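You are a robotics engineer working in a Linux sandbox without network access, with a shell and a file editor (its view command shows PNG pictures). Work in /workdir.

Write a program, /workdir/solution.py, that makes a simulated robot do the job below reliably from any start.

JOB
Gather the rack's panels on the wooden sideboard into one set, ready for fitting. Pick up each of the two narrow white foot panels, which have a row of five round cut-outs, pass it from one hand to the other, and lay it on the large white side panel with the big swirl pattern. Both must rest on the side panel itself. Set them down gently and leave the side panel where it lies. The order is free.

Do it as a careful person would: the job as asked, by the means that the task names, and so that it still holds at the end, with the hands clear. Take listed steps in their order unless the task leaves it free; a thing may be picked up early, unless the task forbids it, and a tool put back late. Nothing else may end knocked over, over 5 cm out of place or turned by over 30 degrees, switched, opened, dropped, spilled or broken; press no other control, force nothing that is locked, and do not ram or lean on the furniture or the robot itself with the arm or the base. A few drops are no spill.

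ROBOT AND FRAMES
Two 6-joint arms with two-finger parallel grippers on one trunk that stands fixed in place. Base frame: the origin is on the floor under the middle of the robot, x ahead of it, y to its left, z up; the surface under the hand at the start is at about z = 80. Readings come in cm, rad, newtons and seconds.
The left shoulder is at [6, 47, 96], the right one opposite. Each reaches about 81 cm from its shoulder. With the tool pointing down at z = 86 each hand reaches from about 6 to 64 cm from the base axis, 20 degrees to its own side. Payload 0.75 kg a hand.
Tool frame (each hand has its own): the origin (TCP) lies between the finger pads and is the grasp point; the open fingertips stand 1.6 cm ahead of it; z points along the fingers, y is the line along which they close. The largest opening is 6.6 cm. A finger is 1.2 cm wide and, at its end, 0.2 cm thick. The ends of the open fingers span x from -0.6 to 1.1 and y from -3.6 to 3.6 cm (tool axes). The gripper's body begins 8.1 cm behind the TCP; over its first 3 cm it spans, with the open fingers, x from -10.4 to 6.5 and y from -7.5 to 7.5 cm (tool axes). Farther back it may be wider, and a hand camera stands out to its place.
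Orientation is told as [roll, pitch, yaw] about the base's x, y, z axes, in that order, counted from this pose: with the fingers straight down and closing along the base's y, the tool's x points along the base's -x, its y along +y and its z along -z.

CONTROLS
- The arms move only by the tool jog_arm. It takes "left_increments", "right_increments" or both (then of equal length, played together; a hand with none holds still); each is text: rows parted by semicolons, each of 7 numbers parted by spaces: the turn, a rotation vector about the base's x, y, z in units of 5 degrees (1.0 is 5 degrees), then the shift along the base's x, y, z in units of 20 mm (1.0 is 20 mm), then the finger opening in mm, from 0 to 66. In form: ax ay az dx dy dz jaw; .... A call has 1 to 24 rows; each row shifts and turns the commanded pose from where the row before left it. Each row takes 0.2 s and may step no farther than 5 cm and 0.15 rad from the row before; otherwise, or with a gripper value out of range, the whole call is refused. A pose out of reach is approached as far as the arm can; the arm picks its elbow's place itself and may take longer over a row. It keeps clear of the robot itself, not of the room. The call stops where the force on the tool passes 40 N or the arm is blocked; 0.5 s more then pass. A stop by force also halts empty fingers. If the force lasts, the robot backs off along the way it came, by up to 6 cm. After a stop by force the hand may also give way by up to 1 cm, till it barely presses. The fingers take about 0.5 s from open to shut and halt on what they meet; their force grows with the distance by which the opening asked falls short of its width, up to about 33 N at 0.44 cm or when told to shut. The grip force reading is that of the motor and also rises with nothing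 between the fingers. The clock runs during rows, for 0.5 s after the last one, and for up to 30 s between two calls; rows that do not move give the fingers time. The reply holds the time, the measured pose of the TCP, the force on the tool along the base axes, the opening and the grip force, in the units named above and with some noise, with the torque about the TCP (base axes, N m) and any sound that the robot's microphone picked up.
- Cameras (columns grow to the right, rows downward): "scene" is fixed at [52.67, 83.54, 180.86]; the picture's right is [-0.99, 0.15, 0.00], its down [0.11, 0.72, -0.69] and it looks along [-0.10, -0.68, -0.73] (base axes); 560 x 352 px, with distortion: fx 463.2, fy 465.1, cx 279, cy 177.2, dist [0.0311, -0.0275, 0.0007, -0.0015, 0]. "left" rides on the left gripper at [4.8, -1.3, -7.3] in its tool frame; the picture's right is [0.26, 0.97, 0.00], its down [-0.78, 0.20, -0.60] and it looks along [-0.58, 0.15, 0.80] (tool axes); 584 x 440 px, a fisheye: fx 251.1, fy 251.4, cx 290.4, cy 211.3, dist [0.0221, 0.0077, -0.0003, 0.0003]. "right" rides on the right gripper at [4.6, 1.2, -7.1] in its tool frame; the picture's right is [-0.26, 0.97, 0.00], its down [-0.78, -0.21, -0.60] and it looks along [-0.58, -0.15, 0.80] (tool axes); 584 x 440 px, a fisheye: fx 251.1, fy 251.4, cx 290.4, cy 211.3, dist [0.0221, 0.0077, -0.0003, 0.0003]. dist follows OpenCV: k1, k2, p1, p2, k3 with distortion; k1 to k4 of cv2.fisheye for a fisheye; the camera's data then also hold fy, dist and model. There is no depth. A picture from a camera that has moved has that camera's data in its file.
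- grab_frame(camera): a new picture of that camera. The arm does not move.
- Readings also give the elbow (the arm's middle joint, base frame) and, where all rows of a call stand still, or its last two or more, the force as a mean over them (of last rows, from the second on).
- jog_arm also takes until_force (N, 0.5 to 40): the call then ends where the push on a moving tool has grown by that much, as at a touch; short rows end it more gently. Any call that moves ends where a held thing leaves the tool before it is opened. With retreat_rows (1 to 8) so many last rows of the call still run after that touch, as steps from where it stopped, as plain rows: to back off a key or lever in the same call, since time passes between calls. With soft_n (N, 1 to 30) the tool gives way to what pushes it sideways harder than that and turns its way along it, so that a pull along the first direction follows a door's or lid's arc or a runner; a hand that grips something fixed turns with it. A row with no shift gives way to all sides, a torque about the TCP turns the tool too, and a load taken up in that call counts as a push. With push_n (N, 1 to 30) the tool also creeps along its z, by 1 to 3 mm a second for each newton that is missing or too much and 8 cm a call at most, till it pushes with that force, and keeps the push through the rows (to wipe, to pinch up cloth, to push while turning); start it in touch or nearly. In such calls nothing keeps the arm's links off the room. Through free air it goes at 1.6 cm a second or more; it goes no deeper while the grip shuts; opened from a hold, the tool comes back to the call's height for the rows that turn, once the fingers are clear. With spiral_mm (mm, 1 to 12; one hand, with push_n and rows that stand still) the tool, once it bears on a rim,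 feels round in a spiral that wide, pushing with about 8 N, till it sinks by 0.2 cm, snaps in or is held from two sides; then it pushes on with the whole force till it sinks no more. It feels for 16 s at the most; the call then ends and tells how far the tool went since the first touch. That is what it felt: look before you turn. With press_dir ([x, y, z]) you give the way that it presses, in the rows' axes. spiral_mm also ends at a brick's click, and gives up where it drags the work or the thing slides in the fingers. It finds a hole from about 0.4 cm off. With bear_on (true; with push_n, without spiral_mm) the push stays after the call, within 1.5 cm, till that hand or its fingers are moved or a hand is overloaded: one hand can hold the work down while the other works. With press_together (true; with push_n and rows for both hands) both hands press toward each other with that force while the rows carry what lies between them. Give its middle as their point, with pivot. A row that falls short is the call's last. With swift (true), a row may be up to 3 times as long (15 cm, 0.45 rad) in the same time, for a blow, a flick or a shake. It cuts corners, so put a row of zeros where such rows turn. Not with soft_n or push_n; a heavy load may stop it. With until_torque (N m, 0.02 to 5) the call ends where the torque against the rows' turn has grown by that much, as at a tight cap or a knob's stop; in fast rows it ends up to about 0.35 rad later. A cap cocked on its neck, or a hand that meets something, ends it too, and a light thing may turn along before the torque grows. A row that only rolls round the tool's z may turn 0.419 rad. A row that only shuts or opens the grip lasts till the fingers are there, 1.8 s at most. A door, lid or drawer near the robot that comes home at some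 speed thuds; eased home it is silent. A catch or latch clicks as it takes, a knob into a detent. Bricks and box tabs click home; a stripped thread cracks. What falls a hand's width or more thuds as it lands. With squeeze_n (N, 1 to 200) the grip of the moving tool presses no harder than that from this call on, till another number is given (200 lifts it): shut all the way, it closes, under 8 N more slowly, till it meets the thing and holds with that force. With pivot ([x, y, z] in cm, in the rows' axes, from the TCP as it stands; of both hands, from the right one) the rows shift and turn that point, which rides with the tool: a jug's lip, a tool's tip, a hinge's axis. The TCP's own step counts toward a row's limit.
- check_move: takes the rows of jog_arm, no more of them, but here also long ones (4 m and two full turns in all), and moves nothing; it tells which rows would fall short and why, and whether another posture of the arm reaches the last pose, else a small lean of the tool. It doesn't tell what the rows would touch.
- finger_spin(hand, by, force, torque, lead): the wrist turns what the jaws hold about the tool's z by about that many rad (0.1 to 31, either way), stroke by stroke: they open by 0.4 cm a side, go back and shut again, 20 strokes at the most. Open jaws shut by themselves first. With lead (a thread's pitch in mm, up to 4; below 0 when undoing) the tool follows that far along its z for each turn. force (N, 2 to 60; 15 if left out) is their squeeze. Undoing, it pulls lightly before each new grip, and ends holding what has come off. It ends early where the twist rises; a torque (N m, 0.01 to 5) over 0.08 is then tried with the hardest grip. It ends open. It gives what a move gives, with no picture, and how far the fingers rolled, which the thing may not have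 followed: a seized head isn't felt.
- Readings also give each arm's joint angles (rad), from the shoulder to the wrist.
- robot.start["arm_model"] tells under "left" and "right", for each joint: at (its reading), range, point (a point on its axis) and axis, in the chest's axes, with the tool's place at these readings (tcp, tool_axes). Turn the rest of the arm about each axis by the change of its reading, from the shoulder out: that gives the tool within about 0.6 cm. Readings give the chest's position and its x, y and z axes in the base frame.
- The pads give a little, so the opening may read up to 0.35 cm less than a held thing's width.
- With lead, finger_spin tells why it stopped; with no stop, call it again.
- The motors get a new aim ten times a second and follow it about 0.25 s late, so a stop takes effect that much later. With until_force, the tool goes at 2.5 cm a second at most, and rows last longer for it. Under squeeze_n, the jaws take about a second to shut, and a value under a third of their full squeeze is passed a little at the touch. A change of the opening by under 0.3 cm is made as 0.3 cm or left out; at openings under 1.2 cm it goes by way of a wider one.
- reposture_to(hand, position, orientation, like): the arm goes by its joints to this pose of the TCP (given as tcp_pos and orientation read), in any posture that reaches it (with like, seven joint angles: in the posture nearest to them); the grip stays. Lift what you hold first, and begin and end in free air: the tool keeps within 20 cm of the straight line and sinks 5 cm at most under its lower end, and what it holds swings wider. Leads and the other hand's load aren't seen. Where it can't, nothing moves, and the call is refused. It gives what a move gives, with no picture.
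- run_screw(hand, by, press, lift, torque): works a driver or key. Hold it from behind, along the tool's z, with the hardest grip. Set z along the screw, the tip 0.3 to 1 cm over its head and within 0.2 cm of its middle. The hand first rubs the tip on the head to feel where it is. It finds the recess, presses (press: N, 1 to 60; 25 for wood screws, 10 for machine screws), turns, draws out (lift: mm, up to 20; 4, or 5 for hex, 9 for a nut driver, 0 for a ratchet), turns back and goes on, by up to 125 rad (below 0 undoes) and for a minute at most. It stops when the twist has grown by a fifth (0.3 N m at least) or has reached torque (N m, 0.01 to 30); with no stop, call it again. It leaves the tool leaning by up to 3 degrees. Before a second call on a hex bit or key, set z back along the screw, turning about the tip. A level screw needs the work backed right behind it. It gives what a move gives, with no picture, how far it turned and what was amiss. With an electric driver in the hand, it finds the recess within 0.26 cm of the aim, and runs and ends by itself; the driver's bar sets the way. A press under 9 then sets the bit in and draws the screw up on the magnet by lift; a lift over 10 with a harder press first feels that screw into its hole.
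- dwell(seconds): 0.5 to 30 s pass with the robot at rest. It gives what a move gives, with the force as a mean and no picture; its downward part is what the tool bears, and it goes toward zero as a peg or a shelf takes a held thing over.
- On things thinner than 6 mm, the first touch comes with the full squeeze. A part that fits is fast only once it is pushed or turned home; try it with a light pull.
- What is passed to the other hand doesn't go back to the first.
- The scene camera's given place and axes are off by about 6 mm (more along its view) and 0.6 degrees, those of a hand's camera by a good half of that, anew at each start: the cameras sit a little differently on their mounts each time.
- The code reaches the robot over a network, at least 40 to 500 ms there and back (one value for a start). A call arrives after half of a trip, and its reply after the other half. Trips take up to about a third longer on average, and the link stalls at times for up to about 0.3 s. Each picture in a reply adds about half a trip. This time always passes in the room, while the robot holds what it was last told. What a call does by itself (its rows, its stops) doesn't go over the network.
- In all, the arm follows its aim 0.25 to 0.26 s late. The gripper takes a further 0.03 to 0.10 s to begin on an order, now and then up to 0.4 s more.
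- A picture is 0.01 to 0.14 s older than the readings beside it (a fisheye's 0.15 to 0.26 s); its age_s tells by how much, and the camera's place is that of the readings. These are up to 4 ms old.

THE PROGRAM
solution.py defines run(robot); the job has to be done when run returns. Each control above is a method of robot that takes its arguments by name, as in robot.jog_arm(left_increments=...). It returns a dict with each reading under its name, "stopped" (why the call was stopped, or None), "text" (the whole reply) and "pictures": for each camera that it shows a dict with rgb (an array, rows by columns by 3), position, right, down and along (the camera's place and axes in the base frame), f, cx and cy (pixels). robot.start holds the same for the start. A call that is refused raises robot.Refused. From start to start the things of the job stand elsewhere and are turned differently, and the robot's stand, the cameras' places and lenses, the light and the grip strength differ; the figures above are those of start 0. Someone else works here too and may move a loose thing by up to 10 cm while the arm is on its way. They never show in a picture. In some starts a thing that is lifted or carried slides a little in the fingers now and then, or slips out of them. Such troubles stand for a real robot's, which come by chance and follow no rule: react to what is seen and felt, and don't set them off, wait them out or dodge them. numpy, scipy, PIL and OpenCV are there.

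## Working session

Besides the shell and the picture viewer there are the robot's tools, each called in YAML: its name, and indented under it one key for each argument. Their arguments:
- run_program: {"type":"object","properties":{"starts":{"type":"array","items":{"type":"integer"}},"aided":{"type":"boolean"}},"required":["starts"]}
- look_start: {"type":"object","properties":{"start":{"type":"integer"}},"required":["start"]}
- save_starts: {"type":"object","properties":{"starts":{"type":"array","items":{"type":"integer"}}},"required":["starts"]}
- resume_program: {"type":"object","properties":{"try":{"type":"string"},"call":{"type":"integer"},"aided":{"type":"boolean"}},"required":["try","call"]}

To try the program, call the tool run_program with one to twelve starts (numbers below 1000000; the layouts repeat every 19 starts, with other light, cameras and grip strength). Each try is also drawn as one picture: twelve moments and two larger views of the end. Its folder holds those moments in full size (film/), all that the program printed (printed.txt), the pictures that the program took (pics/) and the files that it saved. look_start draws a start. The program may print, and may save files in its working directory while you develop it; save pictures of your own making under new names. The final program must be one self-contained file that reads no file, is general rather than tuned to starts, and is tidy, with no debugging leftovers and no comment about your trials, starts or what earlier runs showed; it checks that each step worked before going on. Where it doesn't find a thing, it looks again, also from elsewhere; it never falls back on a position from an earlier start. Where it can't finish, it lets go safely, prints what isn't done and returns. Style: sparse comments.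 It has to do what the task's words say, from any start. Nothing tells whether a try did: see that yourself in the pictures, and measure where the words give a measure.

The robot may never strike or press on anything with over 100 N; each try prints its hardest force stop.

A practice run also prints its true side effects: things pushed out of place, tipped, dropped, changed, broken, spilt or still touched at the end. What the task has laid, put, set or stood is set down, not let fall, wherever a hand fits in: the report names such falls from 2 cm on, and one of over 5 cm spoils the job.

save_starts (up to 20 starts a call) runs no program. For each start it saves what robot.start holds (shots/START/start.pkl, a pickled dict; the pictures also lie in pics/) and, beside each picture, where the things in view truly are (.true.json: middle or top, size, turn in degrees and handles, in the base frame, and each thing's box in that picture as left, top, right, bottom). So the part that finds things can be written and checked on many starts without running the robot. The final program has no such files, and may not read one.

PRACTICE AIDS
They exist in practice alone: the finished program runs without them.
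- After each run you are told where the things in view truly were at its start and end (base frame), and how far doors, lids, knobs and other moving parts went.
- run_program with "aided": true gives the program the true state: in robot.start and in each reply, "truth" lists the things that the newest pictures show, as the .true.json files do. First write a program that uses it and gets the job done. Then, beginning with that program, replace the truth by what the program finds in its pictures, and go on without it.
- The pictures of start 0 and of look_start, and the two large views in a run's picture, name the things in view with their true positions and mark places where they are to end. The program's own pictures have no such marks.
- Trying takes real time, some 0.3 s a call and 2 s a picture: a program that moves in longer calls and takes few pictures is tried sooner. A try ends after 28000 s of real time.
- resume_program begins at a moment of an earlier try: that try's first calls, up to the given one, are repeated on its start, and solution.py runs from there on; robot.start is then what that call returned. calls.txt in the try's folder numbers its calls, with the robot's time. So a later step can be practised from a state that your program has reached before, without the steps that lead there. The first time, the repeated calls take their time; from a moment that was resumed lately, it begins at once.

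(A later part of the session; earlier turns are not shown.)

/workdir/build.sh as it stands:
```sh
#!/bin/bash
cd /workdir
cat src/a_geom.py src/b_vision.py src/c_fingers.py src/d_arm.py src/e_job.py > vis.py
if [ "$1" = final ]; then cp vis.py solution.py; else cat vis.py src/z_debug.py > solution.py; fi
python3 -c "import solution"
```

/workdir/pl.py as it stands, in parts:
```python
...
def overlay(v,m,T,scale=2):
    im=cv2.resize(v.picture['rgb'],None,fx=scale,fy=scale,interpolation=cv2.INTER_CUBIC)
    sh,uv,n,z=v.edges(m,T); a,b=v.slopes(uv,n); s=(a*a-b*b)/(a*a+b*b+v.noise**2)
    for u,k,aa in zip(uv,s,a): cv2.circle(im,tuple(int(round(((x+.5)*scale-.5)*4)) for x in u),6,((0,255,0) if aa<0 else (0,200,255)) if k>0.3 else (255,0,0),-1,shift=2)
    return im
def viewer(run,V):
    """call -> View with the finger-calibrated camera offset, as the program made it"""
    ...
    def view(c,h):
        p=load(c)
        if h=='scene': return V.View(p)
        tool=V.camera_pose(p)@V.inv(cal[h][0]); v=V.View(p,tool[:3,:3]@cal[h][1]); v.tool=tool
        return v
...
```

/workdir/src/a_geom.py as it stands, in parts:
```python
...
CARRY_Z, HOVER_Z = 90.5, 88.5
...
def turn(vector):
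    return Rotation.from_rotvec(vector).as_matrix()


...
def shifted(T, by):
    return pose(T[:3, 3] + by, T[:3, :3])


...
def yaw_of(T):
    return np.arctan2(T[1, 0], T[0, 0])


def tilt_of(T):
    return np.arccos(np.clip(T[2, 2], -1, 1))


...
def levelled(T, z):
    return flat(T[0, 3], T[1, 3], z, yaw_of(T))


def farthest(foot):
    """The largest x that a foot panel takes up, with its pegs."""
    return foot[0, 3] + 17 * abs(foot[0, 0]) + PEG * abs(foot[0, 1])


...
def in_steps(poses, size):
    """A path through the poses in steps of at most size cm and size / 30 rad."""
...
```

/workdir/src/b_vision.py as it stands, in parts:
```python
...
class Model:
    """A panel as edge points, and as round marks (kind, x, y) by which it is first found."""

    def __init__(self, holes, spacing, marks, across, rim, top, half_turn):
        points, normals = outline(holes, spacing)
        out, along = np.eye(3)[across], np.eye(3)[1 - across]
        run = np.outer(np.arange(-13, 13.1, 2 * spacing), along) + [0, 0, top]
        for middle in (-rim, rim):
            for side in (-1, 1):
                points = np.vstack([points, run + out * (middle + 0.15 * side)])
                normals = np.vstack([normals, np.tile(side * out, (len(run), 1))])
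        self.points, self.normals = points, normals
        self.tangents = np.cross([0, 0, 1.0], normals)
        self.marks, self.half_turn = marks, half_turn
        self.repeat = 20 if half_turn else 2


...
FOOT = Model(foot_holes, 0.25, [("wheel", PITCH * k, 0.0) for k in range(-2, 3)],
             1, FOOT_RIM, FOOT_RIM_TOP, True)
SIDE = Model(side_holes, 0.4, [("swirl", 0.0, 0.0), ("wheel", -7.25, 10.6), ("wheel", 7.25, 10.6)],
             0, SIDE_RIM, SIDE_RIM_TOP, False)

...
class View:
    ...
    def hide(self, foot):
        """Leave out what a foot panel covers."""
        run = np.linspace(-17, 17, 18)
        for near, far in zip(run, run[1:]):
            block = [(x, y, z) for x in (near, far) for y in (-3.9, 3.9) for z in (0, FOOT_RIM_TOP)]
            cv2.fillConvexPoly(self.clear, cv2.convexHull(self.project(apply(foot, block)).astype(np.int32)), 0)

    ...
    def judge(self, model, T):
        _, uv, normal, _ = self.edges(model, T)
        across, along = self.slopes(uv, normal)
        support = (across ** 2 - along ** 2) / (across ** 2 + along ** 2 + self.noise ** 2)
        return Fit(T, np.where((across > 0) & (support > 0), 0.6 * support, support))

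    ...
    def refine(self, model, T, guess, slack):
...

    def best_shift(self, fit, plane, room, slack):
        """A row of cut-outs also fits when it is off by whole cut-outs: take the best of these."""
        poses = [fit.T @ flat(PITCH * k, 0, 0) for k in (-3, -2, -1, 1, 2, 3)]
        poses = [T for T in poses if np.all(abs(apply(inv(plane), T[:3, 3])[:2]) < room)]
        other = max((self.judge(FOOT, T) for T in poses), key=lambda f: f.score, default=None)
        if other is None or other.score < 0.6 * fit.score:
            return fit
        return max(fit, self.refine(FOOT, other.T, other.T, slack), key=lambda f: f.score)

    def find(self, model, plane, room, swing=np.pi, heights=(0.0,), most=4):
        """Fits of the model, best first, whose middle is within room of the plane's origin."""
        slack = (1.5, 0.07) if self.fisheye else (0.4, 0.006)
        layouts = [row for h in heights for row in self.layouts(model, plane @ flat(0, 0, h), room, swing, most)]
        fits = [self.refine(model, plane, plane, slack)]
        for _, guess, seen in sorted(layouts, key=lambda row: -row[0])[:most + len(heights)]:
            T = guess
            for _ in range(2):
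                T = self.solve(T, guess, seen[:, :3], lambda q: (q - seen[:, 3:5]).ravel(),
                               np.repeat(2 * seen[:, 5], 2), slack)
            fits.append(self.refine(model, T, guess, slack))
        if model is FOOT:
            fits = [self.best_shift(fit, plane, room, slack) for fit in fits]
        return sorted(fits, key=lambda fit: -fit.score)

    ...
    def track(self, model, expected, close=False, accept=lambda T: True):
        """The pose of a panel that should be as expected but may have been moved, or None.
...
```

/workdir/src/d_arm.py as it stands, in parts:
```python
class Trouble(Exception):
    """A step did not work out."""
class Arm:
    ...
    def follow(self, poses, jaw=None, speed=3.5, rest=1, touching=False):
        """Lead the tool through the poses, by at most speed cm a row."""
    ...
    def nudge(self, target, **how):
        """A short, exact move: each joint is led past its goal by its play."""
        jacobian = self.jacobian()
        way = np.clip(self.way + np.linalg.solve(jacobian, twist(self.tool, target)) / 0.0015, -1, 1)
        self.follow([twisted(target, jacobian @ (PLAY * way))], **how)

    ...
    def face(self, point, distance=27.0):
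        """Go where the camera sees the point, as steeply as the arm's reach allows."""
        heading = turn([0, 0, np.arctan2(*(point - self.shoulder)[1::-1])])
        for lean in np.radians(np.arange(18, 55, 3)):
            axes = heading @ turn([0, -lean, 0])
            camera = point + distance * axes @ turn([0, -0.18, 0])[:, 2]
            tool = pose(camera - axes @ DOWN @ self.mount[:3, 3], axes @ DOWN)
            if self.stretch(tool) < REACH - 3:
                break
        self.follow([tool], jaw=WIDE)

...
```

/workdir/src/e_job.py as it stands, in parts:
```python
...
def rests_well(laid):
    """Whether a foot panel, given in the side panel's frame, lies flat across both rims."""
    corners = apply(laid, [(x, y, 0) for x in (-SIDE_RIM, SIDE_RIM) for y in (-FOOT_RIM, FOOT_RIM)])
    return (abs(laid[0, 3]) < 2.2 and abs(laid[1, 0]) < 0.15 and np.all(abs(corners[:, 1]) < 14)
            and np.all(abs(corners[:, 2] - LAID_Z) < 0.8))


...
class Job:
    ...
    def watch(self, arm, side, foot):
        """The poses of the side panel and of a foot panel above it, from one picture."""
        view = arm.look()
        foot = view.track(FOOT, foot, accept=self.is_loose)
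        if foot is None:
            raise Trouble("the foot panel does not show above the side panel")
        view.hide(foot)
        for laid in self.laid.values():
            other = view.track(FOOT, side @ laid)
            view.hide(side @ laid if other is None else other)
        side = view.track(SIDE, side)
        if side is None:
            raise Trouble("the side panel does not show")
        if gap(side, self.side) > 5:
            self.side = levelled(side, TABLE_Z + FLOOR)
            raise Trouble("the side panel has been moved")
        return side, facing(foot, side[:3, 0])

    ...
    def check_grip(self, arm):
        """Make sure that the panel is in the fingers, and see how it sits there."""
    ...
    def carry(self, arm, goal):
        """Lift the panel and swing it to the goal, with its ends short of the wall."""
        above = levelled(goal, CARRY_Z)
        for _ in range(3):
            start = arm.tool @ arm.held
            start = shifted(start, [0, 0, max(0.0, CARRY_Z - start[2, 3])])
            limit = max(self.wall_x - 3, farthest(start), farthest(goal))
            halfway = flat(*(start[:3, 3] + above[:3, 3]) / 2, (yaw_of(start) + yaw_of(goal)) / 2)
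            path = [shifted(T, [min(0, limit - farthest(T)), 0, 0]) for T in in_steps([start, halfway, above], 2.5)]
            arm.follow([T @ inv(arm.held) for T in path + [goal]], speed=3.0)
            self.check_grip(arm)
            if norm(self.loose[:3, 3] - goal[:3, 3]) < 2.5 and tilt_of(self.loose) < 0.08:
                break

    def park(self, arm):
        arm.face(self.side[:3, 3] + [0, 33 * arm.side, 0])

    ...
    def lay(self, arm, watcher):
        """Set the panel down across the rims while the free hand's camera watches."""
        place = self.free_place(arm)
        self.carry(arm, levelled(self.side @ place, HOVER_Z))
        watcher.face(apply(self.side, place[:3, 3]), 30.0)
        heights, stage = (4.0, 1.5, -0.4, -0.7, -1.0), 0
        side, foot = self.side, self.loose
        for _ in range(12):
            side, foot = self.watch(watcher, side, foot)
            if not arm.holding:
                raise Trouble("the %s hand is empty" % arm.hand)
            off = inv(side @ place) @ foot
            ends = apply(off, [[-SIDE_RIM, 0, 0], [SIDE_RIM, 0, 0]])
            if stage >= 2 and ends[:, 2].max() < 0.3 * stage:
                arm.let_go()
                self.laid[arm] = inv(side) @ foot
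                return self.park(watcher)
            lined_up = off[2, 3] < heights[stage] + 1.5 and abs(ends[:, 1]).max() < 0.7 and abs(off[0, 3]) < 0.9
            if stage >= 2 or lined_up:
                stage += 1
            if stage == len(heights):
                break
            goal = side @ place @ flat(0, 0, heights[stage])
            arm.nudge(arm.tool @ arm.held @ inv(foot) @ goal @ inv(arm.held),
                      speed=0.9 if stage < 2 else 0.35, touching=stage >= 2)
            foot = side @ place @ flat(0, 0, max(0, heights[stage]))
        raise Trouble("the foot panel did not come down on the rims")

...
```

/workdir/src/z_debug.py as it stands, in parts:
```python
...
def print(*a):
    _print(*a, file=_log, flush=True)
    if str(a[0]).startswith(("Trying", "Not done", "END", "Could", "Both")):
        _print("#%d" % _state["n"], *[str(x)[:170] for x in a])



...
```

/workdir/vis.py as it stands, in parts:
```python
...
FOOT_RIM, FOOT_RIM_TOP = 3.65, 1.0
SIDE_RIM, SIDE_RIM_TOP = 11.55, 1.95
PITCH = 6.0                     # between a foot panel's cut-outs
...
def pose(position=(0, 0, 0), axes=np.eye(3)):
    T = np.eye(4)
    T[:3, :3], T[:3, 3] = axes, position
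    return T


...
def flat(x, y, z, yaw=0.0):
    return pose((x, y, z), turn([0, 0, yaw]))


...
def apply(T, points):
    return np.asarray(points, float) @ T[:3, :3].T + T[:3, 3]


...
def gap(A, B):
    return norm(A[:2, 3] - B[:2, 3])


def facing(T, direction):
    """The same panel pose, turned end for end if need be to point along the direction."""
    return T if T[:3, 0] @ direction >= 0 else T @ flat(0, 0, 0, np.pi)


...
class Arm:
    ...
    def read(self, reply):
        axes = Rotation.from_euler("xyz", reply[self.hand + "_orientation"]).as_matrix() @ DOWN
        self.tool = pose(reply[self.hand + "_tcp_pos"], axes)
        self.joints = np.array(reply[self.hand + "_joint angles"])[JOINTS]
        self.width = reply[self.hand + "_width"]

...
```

View /workdir/tmp/a.png

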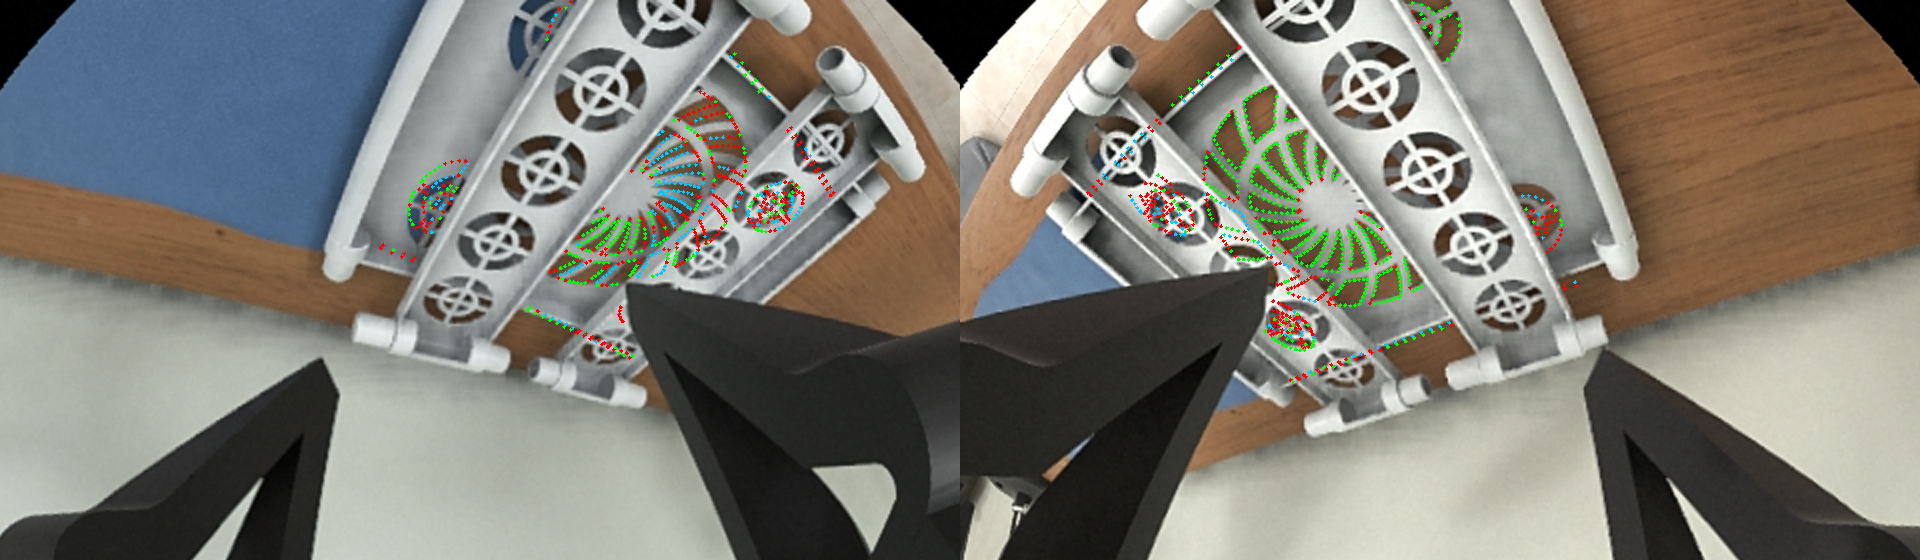

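```bash
cd /workdir && python3 - <<'EOF'
s=open('src/b_vision.py').read()
s=s.replace('''    """A panel as edge points, and as round marks (kind, x, y) by which it is first found."""

    def __init__(self, holes, spacing, marks, across, rim, top, half_turn):
''','''    """A panel as edge points, and as round marks (kind, x, y) by which it is first found.

    Its pattern repeats under the aliases; the marks leave its turn open by the turns.
    """

    def __init__(self, holes, spacing, marks, across, rim, top, half_turn, aliases, turns):
''')
s=s.replace('''        self.marks, self.half_turn = marks, half_turn
''','''        self.marks, self.half_turn, self.aliases, self.turns = marks, half_turn, aliases, turns
''')
s=s.replace('''             1, FOOT_RIM, FOOT_RIM_TOP, True)''','''             1, FOOT_RIM, FOOT_RIM_TOP, True, [flat(PITCH * k, 0, 0) for k in (-3, -2, -1, 1, 2, 3)], [0.0])''')
s=s.replace('''             0, SIDE_RIM, SIDE_RIM_TOP, False)''','''             0, SIDE_RIM, SIDE_RIM_TOP, False, [flat(0, 0, 0, k * np.pi / 8) for k in range(1, 16)],
             np.linspace(-0.18, 0.18, 9))''')
a=s.index("    def best_shift"); b=s.index("    def find(")
s=s[:a]+'''    def best_of(self, model, poses):
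        return max((self.judge(model, T) for T in poses), key=lambda fit: fit.score, default=None)

    def best_alias(self, model, fit, plane, room, slack):
        poses = [fit.T @ alias for alias in model.aliases]
        other = self.best_of(model, [T for T in poses if np.all(abs(apply(inv(plane), T[:3, 3])[:2]) < room)])
        if other is None or other.score < 0.6 * fit.score:
            return fit
        return max(fit, self.refine(model, other.T, other.T, slack), key=lambda fit: fit.score)

'''+s[b:]
s=s.replace('''            fits.append(self.refine(model, T, guess, slack))
        if model is FOOT:
            fits = [self.best_shift(fit, plane, room, slack) for fit in fits]
''','''            T = self.best_of(model, [T @ flat(0, 0, 0, by) for by in model.turns]).T
            fits.append(self.refine(model, T, guess, slack))
        fits = [self.best_alias(model, fit, plane, room, slack) for fit in fits]
''')
open('src/b_vision.py','w').write(s)
EOF
./build.sh; rm -f log.txt
cat > tmp/t7.py <<'EOF'
"""replay the logged watch calls"""
import sys,pickle,time,re,ast; sys.path.insert(0,'/workdir')
import vis; from vis import *
from pl import viewer,overlay
np.set_printoptions(suppress=True,precision=2,linewidth=200)
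def fmt(T):
    e=np.degrees(Rotation.from_matrix(T[:3,:3]).as_euler("xyz")); return "[%5.2f %5.2f %5.2f | r%4.1f p%4.1f y%4.1f]"%(*T[:3,3],*e)
def poses(l): return [pose([float(x) for x in m[:3]],Rotation.from_euler('xyz',[float(x) for x in m[3:]],degrees=True).as_matrix()) for m in re.findall(r'\[(\S+) (\S+) (\S+) \| r(\S+) p(\S+) y([^\]]+)\]',l)]
for run in sys.argv[1:]:
    V=viewer(run,vis); L=open('runs/%s/log.txt'%run).read().splitlines(); truth=None
    for i,l in enumerate(L):
        if 'TRUTH' in l: truth=ast.literal_eval(l.split('TRUTH')[1].strip())
        if not l.startswith('== watch'): continue
        side,foot=poses(l); j=i+1
        if 'TRUTH' in L[j]: truth=ast.literal_eval(L[j].split('TRUTH')[1].strip()); j+=1
        m=re.match(r'\s+#(\d+) pic (\w+)',L[j]); v=V(int(m[1]),m[2]); t0=time.time()
        ts=[t for t in truth if t[0]=='side'][0]; tf=sorted([t for t in truth if t[0]=='foot'],key=lambda t:norm(np.array(t[1])-foot[:3,3]))
        oth=[flat(t[1][0],t[1][1],82.45) for t in tf[1:] if t[1][2]>83]
        f=v.track(FOOT,foot,accept=lambda T: all(gap(T,o)>6 for o in oth)); v.hide(f)
        for o in oth:
            x=v.track(FOOT,o); v.hide(o if x is None else x)
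        s=v.track(SIDE,side); fit=v.judge(SIDE,s)
        rel=inv(s)@facing(f,s[:3,0]); tr=np.array(tf[0][1])-ts[1]+[0,0,0.05]
        print(run[4:],m[1],m[2][0],len(oth),'%.1fs %d/%.2f'%(time.time()-t0,fit.score,fit.quality),fmt(rel),'err',rel[:3,3]-tr,flush=True)
EOF
(python3 tmp/t7.py 009_start1 009_start4 > tmp/o1 & python3 tmp/t7.py 009_start2 009_start13 > tmp/o2; wait); cat tmp/o1 tmp/o2; grep -n "TRUTH\|^==" runs/009_start13/log.txt | cut -c1-150 | sed -n 20,45p
```

```text
start1 39 l 0 2.5s 520/0.83 [ 1.78 -8.23 10.68 | r-0.2 p-2.9 y-0.1] err [0.18 0.37 0.33]
start1 41 l 0 2.8s 423/0.85 [-0.21 -7.53  6.13 | r-0.5 p-0.4 y-0.3] err [-0.01  0.37  0.18]
start1 43 l 0 2.8s 387/0.83 [ 0.10 -7.62  3.57 | r 0.0 p 0.1 y-0.1] err [0.   0.38 0.12]
start1 45 l 0 2.9s 355/0.82 [-0.26 -7.24  2.93 | r-0.5 p 0.0 y-0.5] err [-0.36  0.46  0.78]
start1 47 l 0 3.2s 360/0.83 [ 0.07 -7.01  2.70 | r 0.3 p 0.3 y 0.4] err [-0.23  0.49  0.35]
start1 53 r 0 2.5s 423/0.81 [ 0.33 -7.28  2.50 | r-0.1 p 0.2 y 1.6] err [-0.07  0.02  0.25]
start1 91 r 1 4.2s 403/0.90 [ 0.52  6.04  8.80 | r 2.4 p 0.3 y-3.7] err [-0.28 -0.66  0.35]
start1 93 r 1 4.2s 385/0.91 [-0.01  7.77  6.53 | r 0.6 p-0.1 y-0.3] err [-0.11 -0.63  0.28]
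start1 95 r 1 4.1s 324/0.92 [-0.03  7.71  4.25 | r-0.2 p-0.4 y-0.1] err [-0.13 -0.59  0.4 ]
start1 97 r 1 4.2s 276/0.92 [ 0.11  7.58  2.36 | r-0.2 p-0.1 y 0.0] err [-0.19 -0.52  0.21]
start1 103 l 1 4.0s 235/0.76 [ 0.14  8.00  2.31 | r-0.5 p 0.4 y 0.2] err [-0.06 -0.2   0.16]
start1 106 r 1 3.7s 271/0.78 [ 0.10 -7.11  2.36 | r-0.1 p-0.6 y 0.4] err [-0.3   0.19  0.11]
start1 125 l 1 4.8s 357/0.91 [ 1.11 -8.23  7.69 | r-2.9 p 0.8 y-1.1] err [-0.09  0.37  0.44]
start1 127 l 1 4.2s 312/0.91 [-0.18 -7.56  5.65 | r-0.9 p 2.1 y 0.6] err [-0.08  0.34  0.2 ]
start1 129 l 1 4.1s 289/0.91 [ 0.17 -7.42  4.57 | r 0.4 p-0.3 y-0.6] err [-0.13  0.38  0.12]
start1 131 l 1 4.2s 238/0.89 [ 0.16 -7.24  2.39 | r 0.4 p-0.2 y 0.3] err [-0.04  0.46  0.14]
start1 137 r 1 3.6s 292/0.82 [-0.13 -8.30  2.38 | r 0.3 p-0.4 y 1.5] err [-0.23  0.1   0.13]
start1 156 l 1 4.2s 382/0.90 [ 1.43 -8.21  9.38 | r-1.3 p 0.3 y-2.5] err [0.03 0.39 0.53]
start1 158 l 1 3.3s 296/0.89 [-0.34 -7.73  5.00 | r-1.1 p-0.6 y 0.6] err [-0.04  0.37  0.15]
start1 160 l 1 3.5s 287/0.90 [ 0.11 -7.57  4.53 | r 0.0 p-0.8 y 0.1] err [-0.09  0.43  0.18]
start1 162 l 1 3.8s 243/0.88 [ 0.07 -7.42  2.38 | r 0.0 p-0.4 y 0.2] err [-0.03  0.38  0.13]
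start1 168 r 1 3.3s 285/0.81 [-0.24 -7.08  2.34 | r 0.1 p-0.6 y-2.6] err [-0.34  0.22  0.19]
start4 37 l 0 3.2s 581/0.87 [-1.17 -6.77  9.54 | r 2.3 p-0.9 y-1.8] err [0.03 0.23 0.09]
start4 39 l 0 2.7s 557/0.88 [ 0.21 -7.58  6.31 | r 0.5 p 0.1 y-0.4] err [0.01 0.42 0.16]
start4 41 l 0 2.9s 510/0.86 [-0.03 -7.57  3.89 | r 0.1 p 0.3 y-0.2] err [-0.03  0.43  0.24]
start4 43 l 0 3.2s 490/0.86 [ 0.19 -7.63  2.27 | r 0.1 p-0.3 y 0.1] err [-0.01  0.37  0.12]
start4 49 r 0 3.2s 441/0.75 [ 0.23 -6.97  2.43 | r 0.5 p-1.5 y-2.7] err [-0.17  0.33  0.18]
start4 86 r 1 5.0s 450/0.81 [-1.36  9.88 10.33 | r-0.5 p-2.3 y 1.7] err [-0.26  0.38  0.38]
start4 88 r 1 4.4s 371/0.90 [-0.00  8.37  6.28 | r-0.3 p 0.1 y 0.4] err [-0.3   0.27  0.43]
start4 90 r 1 3.6s 319/0.91 [ 0.17  8.63  3.60 | r 0.1 p-0.2 y 0.2] err [-0.33  0.33  0.35]
start4 92 r 1 3.1s 281/0.90 [ 0.20  8.36  2.31 | r 0.2 p-0.1 y-0.7] err [-0.1   0.46  0.16]
start4 98 l 1 3.0s 275/0.83 [ 0.12  8.43  2.31 | r 0.2 p-0.4 y 0.1] err [-0.28  0.53  0.16]
start4 101 r 1 2.7s 290/0.81 [ 0.19 -6.97  2.37 | r 1.2 p-2.2 y-3.2] err [-0.21  0.33  0.12]
start2 37 l 0 3.1s 614/0.88 [-1.25 -7.67  9.70 | r 0.4 p-2.1 y-0.1] err [-0.15  0.23  0.25]
start2 39 l 0 2.3s 544/0.88 [ 0.18 -7.48  6.42 | r 0.3 p 0.7 y-0.3] err [-0.12  0.32  0.37]
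start2 41 l 0 2.9s 493/0.87 [-0.02 -7.56  3.53 | r-0.3 p 0.2 y 0.1] err [-0.12  0.34  0.28]
start2 43 l 0 2.6s 467/0.84 [-0.39 -7.43  2.96 | r-0.7 p-0.3 y-1.3] err [-0.49  0.47  0.71]
start2 45 l 0 2.4s 447/0.84 [ 0.49 -7.23  2.36 | r 0.4 p-0.6 y 1.0] err [-0.01  0.37  0.21]
start2 51 r 0 3.0s 430/0.73 [ 0.57 -7.09  2.42 | r 0.5 p-0.8 y-0.1] err [-0.13  0.31  0.17]
start2 88 r 1 4.3s 434/0.83 [-1.03  8.67  9.43 | r-0.8 p-0.1 y 0.2] err [-0.23 -0.43  0.48]
start2 90 r 1 4.1s 339/0.90 [ 0.30  7.57  6.27 | r-0.4 p 0.7 y 0.7] err [-0.2  -0.43  0.22]
start2 92 r 1 4.0s 295/0.89 [ 0.03  7.80  3.66 | r-0.2 p 0.3 y 0.8] err [-0.17 -0.5   0.31]
start2 94 r 1 4.1s 262/0.87 [ 0.26  7.57  2.41 | r 0.1 p-0.1 y 0.2] err [-0.14 -0.43  0.26]
start2 100 l 1 3.4s 247/0.78 [ 0.16  7.63  2.55 | r 0.9 p-1.8 y 0.5] err [-0.24 -0.37  0.4 ]
start2 103 r 1 4.0s 258/0.78 [ 0.62 -7.05  2.34 | r 0.6 p-0.9 y-0.1] err [-0.08  0.35  0.09]
start13 37 l 0 2.8s 536/0.85 [-0.74 -8.49 10.00 | r 1.2 p-1.2 y-2.7] err [0.16 0.51 0.55]
start13 39 l 0 2.8s 465/0.86 [ 0.06 -7.71  6.00 | r 0.3 p-0.6 y-0.0] err [0.06 0.39 0.25]
start13 41 l 0 3.3s 434/0.85 [-0.01 -7.81  3.37 | r-0.0 p 0.0 y-0.0] err [-0.01  0.39  0.22]
start13 43 l 0 3.0s 423/0.85 [-0.17 -7.59  3.05 | r-0.4 p 0.3 y-0.8] err [-0.27  0.41  0.8 ]
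start13 45 l 0 3.2s 411/0.85 [ 0.13 -7.48  2.64 | r 0.5 p 0.2 y 0.1] err [-0.17  0.42  0.39]
start13 51 r 0 3.1s 457/0.79 [-0.13 -7.71  2.47 | r 0.2 p-0.9 y-0.6] err [-0.33  0.19  0.22]
start13 88 r 1 5.1s 417/0.94 [-1.45  5.83  9.67 | r 2.9 p-0.7 y-4.1] err [-0.15  0.33  0.32]
start13 90 r 1 4.0s 377/0.94 [-0.17  7.45  6.03 | r 0.2 p 0.5 y 0.2] err [-0.17  0.25  0.38]
start13 92 r 1 3.6s 318/0.93 [-0.08  7.58  3.32 | r 0.6 p-0.1 y-0.3] err [-0.08  0.38  0.17]
start13 94 r 1 3.7s 291/0.92 [ 0.05  7.25  2.43 | r-0.0 p-0.1 y-0.2] err [-0.05  0.35  0.28]
start13 100 l 1 3.5s 251/0.74 [ 0.17  7.56  1.77 | r-1.7 p 1.0 y 0.1] err [ 0.07  0.66 -0.38]
start13 119 r 1 4.8s 381/0.94 [-1.26  5.23  9.11 | r 2.7 p-3.0 y-4.4] err [-0.06  0.33  0.36]
start13 121 r 1 4.9s 408/0.93 [-0.01  7.66  6.79 | r 0.1 p-0.1 y 0.1] err [-0.11  0.36  0.34]
start13 123 r 1 4.1s 322/0.94 [-0.29  7.24  3.60 | r 0.1 p 0.0 y-0.1] err [-0.09  0.34  0.25]
start13 125 r 1 3.8s 298/0.93 [-0.02  7.28  2.38 | r 0.1 p-0.2 y-0.4] err [-0.12  0.38  0.23]
start13 131 l 1 4.0s 255/0.75 [ 0.08  7.74  1.89 | r-1.3 p 1.2 y-0.7] err [-0.02  0.74 -0.26]
start13 134 r 1 4.0s 279/0.82 [-0.10 -7.61  2.41 | r 0.2 p-1.2 y-0.7] err [-0.3   0.19  0.16]
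88:== lay right left
89:== carry right [47.21 -3.15 88.50 | r0.0 p0.0 y-0.9]
91:== check_grip right
92:      TRUTH [('foot', [47.2, -4.0, 91.1], -93.0, 3), ('side', [48.0, 5.0, 81.5], -180.0, 0), ('foot', [37.9, -34.9, 81.5], 24.0, 0)]
97:== watch left [47.33 4.45 80.25 | r0.0 p0.0 y-0.9] [47.56 -3.00 90.21 | r1.4 p-2.5 y-0.7]
98:      TRUTH [('foot', [47.1, -4.0, 90.9], -93.0, 2), ('side', [48.0, 5.0, 81.5], -180.0, 0), ('foot', [37.9, -34.9, 81.5], 24.0, 0)]
107:== watch left [47.08 4.11 79.45 | r-1.7 p2.3 y1.4] [47.52 -3.29 85.87 | r-1.7 p2.3 y1.4]
108:      TRUTH [('foot', [48.0, -3.1, 87.2], -90.0, 1), ('side', [48.0, 5.0, 81.5], -180.0, 0), ('foot', [37.9, -34.9, 81.5], 24.0, 0)]
117:== watch left [47.02 4.16 79.66 | r-2.2 p3.1 y1.0] [47.36 -3.29 83.64 | r-2.2 p3.1 y1.0]
118:      TRUTH [('foot', [48.0, -3.2, 84.6], -91.0, 0), ('side', [48.0, 5.0, 81.5], -180.0, 0), ('foot', [37.9, -34.9, 81.5], 24.0, 0)]
127:== watch left [47.00 4.14 79.68 | r-2.4 p3.4 y1.0] [47.27 -3.36 82.19 | r-2.4 p3.4 y1.0]
128:      TRUTH [('foot', [48.1, -3.0, 83.7], -91.0, 0), ('side', [48.0, 5.0, 81.5], -180.0, 0), ('foot', [37.9, -34.9, 81.5], 24.0, 0)]
137:== watch left [47.20 4.09 79.10 | r-2.0 p2.8 y1.7] [47.54 -3.43 81.56 | r-2.0 p2.8 y1.7]
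138:      TRUTH [('foot', [48.5, -2.5, 83.7], -90.0, 1), ('side', [48.2, 5.4, 81.5], -179.0, 0), ('foot', [37.9, -34.9, 81.5], 24.0, 0)]
148:== park left
150:== inspect right
152:== watch right [47.33 4.45 80.25 | r0.0 p0.0 y-0.9] [47.34 -3.03 82.90 | r0.5 p0.1 y-0.8]
153:      TRUTH [('foot', [48.4, -2.5, 83.7], -90.0, 0), ('side', [48.2, 5.4, 81.5], -179.0, 0), ('foot', [37.9, -34.9, 81.5], 24.0, 0)]
160:== park right
163:== find_foot right
167:== take right [38.06 -34.99 80.35 | r0.1 p-0.9 y-63.7]
185:      TRUTH [('foot', [48.4, -2.5, 83.7], -90.0, 0), ('side', [48.2, 5.4, 81.5], -179.0, 0), ('foot', [37.9, -34.9, 81.6], 24.0, 1)]
191:== check_grip right
192:      TRUTH [('foot', [48.4, -2.5, 83.7], -90.0, 0), ('side', [48.2, 5.4, 81.5], -179.0, 0), ('foot', [38.0, -34.9, 81.6], 24.0, 1)]
196:== hand_over right left
197:== carry right [43.33 0.00 90.50 | r0.0 p0.0 y90.0]
```

```bash
cd /workdir && sed -n 117,147p runs/009_start13/log.txt | cut -c1-220; cat > tmp/t8.py <<'EOF'
import sys; sys.path.insert(0,'/workdir')
import vis; from vis import *
from pl import viewer,overlay
def fmt(T):
    e=np.degrees(Rotation.from_matrix(T[:3,:3]).as_euler("xyz")); return "[%5.2f %5.2f %5.2f | r%4.1f p%4.1f y%4.1f]"%(*T[:3,3],*e)
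def P(*a): return pose(a[:3],Rotation.from_euler('xyz',a[3:],degrees=True).as_matrix())
v=viewer('009_start13',vis)(43,'left'); side=P(47.00,4.14,79.68,-2.4,3.4,1.0); foot=P(47.27,-3.36,82.19,-2.4,3.4,1.0)
f=v.track(FOOT,foot); im=overlay(v,FOOT,f,3)[:750,100:1300]; v.hide(f)
print(v.judge(SIDE,side).score)
for x in v.find(SIDE,side,(2.9,2.9),0.15,(-2,0,2)): print(int(x.score),fmt(x.T))
s=v.track(SIDE,side)
cv2.imwrite('tmp/a.png',np.vstack([np.hstack([overlay(v,SIDE,T,3)[:750,200:1250] for T in (side,s)])])[:,:,::-1])
EOF
python3 tmp/t8.py
```

```text
== watch left [47.02 4.16 79.66 | r-2.2 p3.1 y1.0] [47.36 -3.29 83.64 | r-2.2 p3.1 y1.0]
      TRUTH [('foot', [48.0, -3.2, 84.6], -91.0, 0), ('side', [48.0, 5.0, 81.5], -180.0, 0), ('foot', [37.9, -34.9, 81.5], 24.0, 0)]
  #41 pic left
      find FOOT 0.2s 620/0.87/0 [47.33 -3.52 83.37 | r-2.4 p3.4 y0.9] [620, 617, 617, -138, -210]
      find FOOT 0.8s 620/0.87/0 [47.33 -3.52 83.37 | r-2.4 p3.4 y0.9] [620, 618, 617, 49, 45, -2, -4]
      find SIDE 0.3s 434/0.85/0 [47.00 4.14 79.68 | r-2.4 p3.4 y1.0] [433, 432, 426, 30, -101]
      find SIDE 0.5s 434/0.85/0 [47.00 4.14 79.68 | r-2.4 p3.4 y1.0] [432, 429, 426, 394, 393, 391, 79]
      REL [-0.01 -7.81 3.37 | r-0.0 p0.0 y-0.0]
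  #42 t70.4 r rows6 -> [39.61, -5.94, 84.53] F[0.2, 0.6, 8.3] w0.22 g25 
      nudge [ 0.03  0.19 -1.57] err [ 0.13 -0.05  0.59] [ 0.4 -0.1 -0.1] dq [  2  29   5 -10 -32  17] got [  0  19   4  -9 -28  16] way [-1.  1.  1. -1. -1.  1.] sag [0.33 0.48 0.81]
== watch left [47.00 4.14 79.68 | r-2.4 p3.4 y1.0] [47.27 -3.36 82.19 | r-2.4 p3.4 y1.0]
      TRUTH [('foot', [48.1, -3.0, 83.7], -91.0, 0), ('side', [48.0, 5.0, 81.5], -180.0, 0), ('foot', [37.9, -34.9, 81.5], 24.0, 0)]
  #43 pic left
      find FOOT 0.3s 596/0.89/0 [47.42 -3.40 82.40 | r-2.4 p3.1 y0.9] [596, 594, 589, -114, -188]
      find FOOT 0.8s 596/0.89/0 [47.43 -3.40 82.40 | r-2.5 p3.0 y0.9] [596, 596, 594, 55, 44, -7, -16]
      find SIDE 0.3s 423/0.85/0 [47.20 4.09 79.10 | r-2.0 p2.8 y1.7] [414, 414, 412, -34, -69, -94]
      find SIDE 0.6s 414/0.84/0 [47.01 4.16 79.67 | r-2.5 p3.3 y0.9] [414, 412, 409, 380, 373, 373, -179]
      REL [-0.16 -7.60 3.04 | r-0.4 p0.3 y-0.8]
  #44 t74.4 r rows5 -> [40.07, -5.55, 84.46] F[1.8, 9.5, 17.3] w0.22 g25 
      nudge [ 0.24 -0.12 -1.61] err [0.22 0.51 1.54] [ 1.1 -1.   0.3] dq [ -6  20  25 -13 -56   5] got [ -4  -2  12 -15 -48   0] way [ 0.6  1.   1.  -1.  -1.   1. ] sag [0.33 0.48 0.81]
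== watch left [47.20 4.09 79.10 | r-2.0 p2.8 y1.7] [47.54 -3.43 81.56 | r-2.0 p2.8 y1.7]
      TRUTH [('foot', [48.5, -2.5, 83.7], -90.0, 1), ('side', [48.2, 5.4, 81.5], -179.0, 0), ('foot', [37.9, -34.9, 81.5], 24.0, 0)]
  #45 pic left
      find FOOT 0.2s 582/0.88/0 [47.80 -2.80 82.42 | r-1.6 p3.3 y1.8] [581, 581, 576, -118, -202]
      find FOOT 0.8s 582/0.88/0 [47.81 -2.82 82.39 | r-1.7 p3.3 y1.8] [581, 581, 580, 47, 40, -24, -29]
      find SIDE 0.3s 410/0.85/0 [47.30 4.56 79.51 | r-2.1 p3.2 y1.7] [410, 400, 377, -45, -112]
      find SIDE 0.4s 411/0.85/0 [47.29 4.56 79.51 | r-2.1 p3.1 y1.7] [410, 408, 403, 368, 367, 360, 300]
      REL [0.13 -7.48 2.65 | r0.5 p0.1 y0.1]
  #46 t77.6 r rows2 -> [39.95, -5.6, 84.76] F[-7.2, -12.4, -1.5] w0.22 g25 
  #47 t79.3 r rows4 -> [39.96, -5.5, 84.78] F[0.4, 1.9, 1.1] w2.62 g0 
  #48 t81.6 r rows8 -> [36.59, -5.98, 91.98] F[2.7, 3.4, -8.5] w2.62 g0 
411.284036831995
423 [47.20  4.09 79.09 | r-2.0 p 2.9 y 1.7]
414 [47.01  4.16 79.67 | r-2.5 p 3.4 y 0.9]
414 [47.01  4.16 79.66 | r-2.5 p 3.4 y 0.9]
411 [46.90  4.18 80.07 | r-2.9 p 4.5 y 0.9]
-15 [47.80  2.14 77.55 | r-3.0 p 3.1 y-7.4]
-78 [49.02  5.85 77.69 | r-1.9 p 3.5 y 6.5]
-99 [44.86  0.31 77.98 | r-2.4 p 3.4 y 0.3]
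```

View /workdir/tmp/a.png

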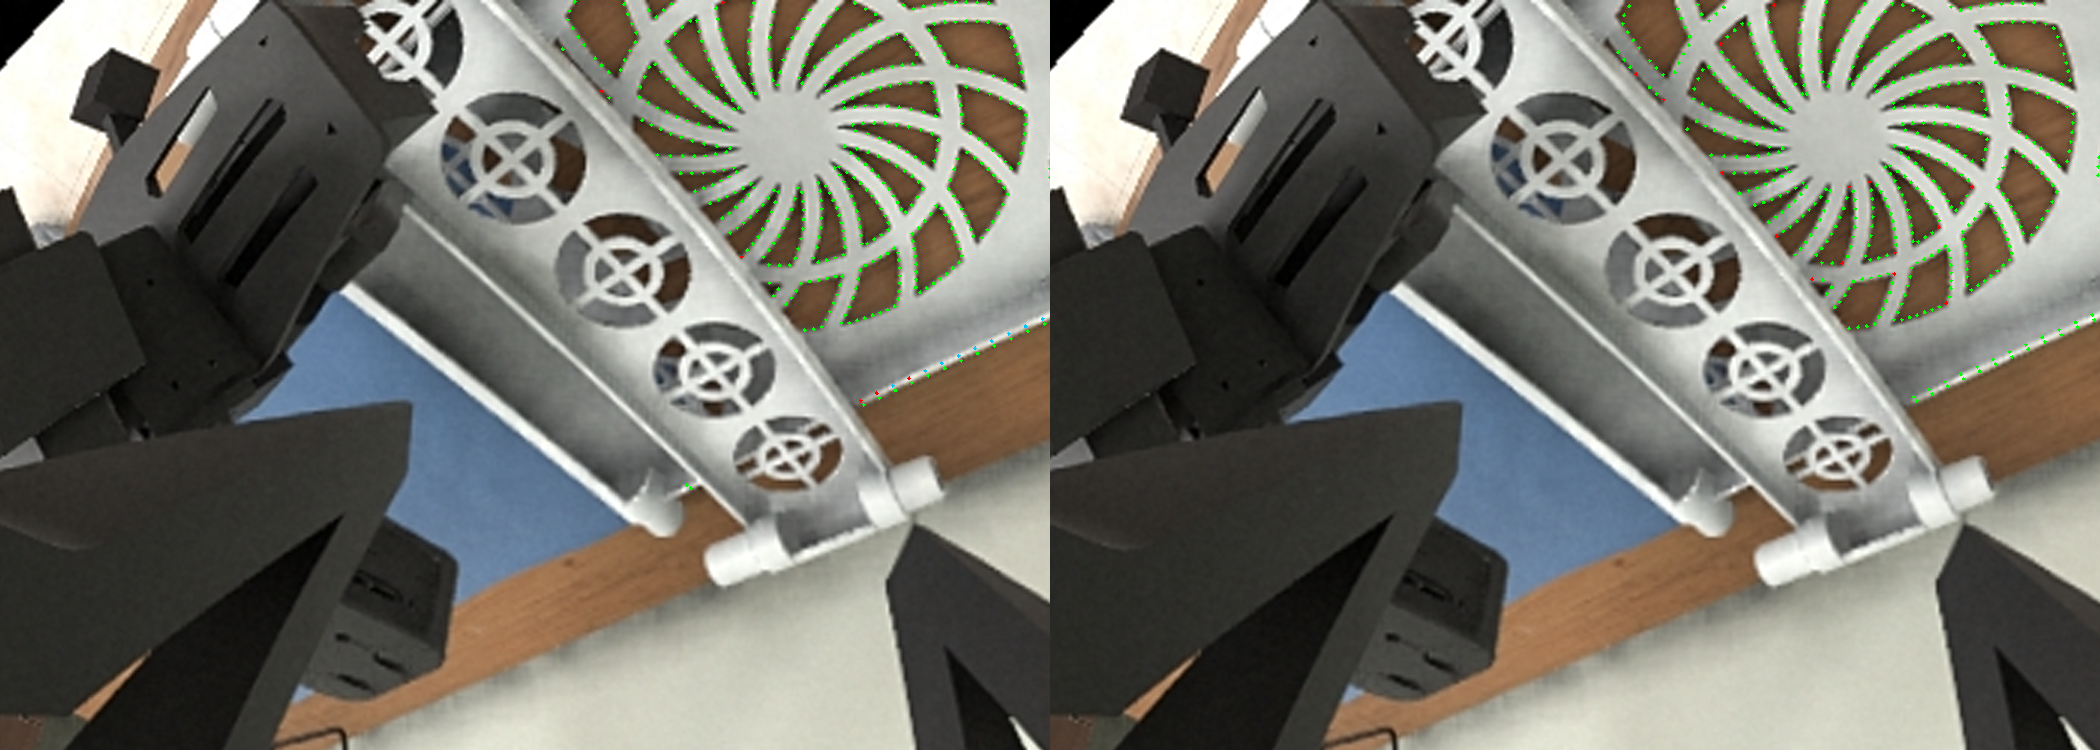

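```bash
cd /workdir && python3 - <<'EOF'
s=open('src/d_arm.py').read()
s=s.replace("turn([0, -0.18, 0])","turn([0, -0.26, 0])").replace("np.arange(18, 55, 3)","np.arange(15, 52, 3)")
open('src/d_arm.py','w').write(s)
s=open('src/e_job.py').read()
s=s.replace("LAID_Z) < 0.8))","LAID_Z) < 1.4))")
s=s.replace('''        side = view.track(SIDE, side)
        if side is None:
            raise Trouble("the side panel does not show")
''','''        seen = view.track(SIDE, side)
        if seen is None:
            raise Trouble("the side panel does not show")
        if view.judge(SIDE, side).score < 0.9 * view.judge(SIDE, seen).score:
            side = seen
''')
a=s.index("        above = levelled(goal"); b=s.index("    def park(")
s=s[:a]+'''        start, above = arm.tool @ arm.held, levelled(goal, CARRY_Z)
        start = shifted(start, [0, 0, max(0.0, CARRY_Z - start[2, 3])])
        halfway = flat(*(start[:3, 3] + above[:3, 3]) / 2, (yaw_of(start) + yaw_of(goal)) / 2)
        limit = max(self.wall_x - 3, farthest(start), farthest(goal))
        path = [shifted(T, [min(0, limit - farthest(T)), 0, 0]) for T in in_steps([start, halfway, above], 2.5)]
        arm.follow([T @ inv(arm.held) for T in path + [goal]], speed=3.0)
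        self.check_grip(arm)
        if norm(self.loose[:3, 3] - goal[:3, 3]) > 2 or tilt_of(self.loose) > 0.07:
            arm.nudge(goal @ inv(arm.held), speed=1.5)
            self.check_grip(arm)

'''+s[b:]
s=s.replace('''        heights, stage = (4.0, 1.5, -0.4, -0.7, -1.0), 0
''','''        heights, stage, stalled = (4.0, 1.5, -0.5, -0.8, -1.1), 0, False
''')
s=s.replace("ends[:, 2].max() < 0.3 * stage:","ends[:, 2].max() < (1.2 if stalled else 0.5):")
s=s.replace('''            goal = side @ place @ flat(0, 0, heights[stage])
            arm.nudge(arm.tool @ arm.held @ inv(foot) @ goal @ inv(arm.held),
                      speed=0.9 if stage < 2 else 0.35, touching=stage >= 2)
''','''            goal = arm.tool @ arm.held @ inv(off) @ flat(0, 0, heights[stage]) @ inv(arm.held)
            arm.nudge(goal, speed=0.9 if stage < 2 else 0.35, touching=stage >= 2)
            stalled = arm.tool[2, 3] > goal[2, 3] + 0.4
''')
open('src/e_job.py','w').write(s)
EOF
./build.sh; rm -f log.txt
```

```text
(no output)
```

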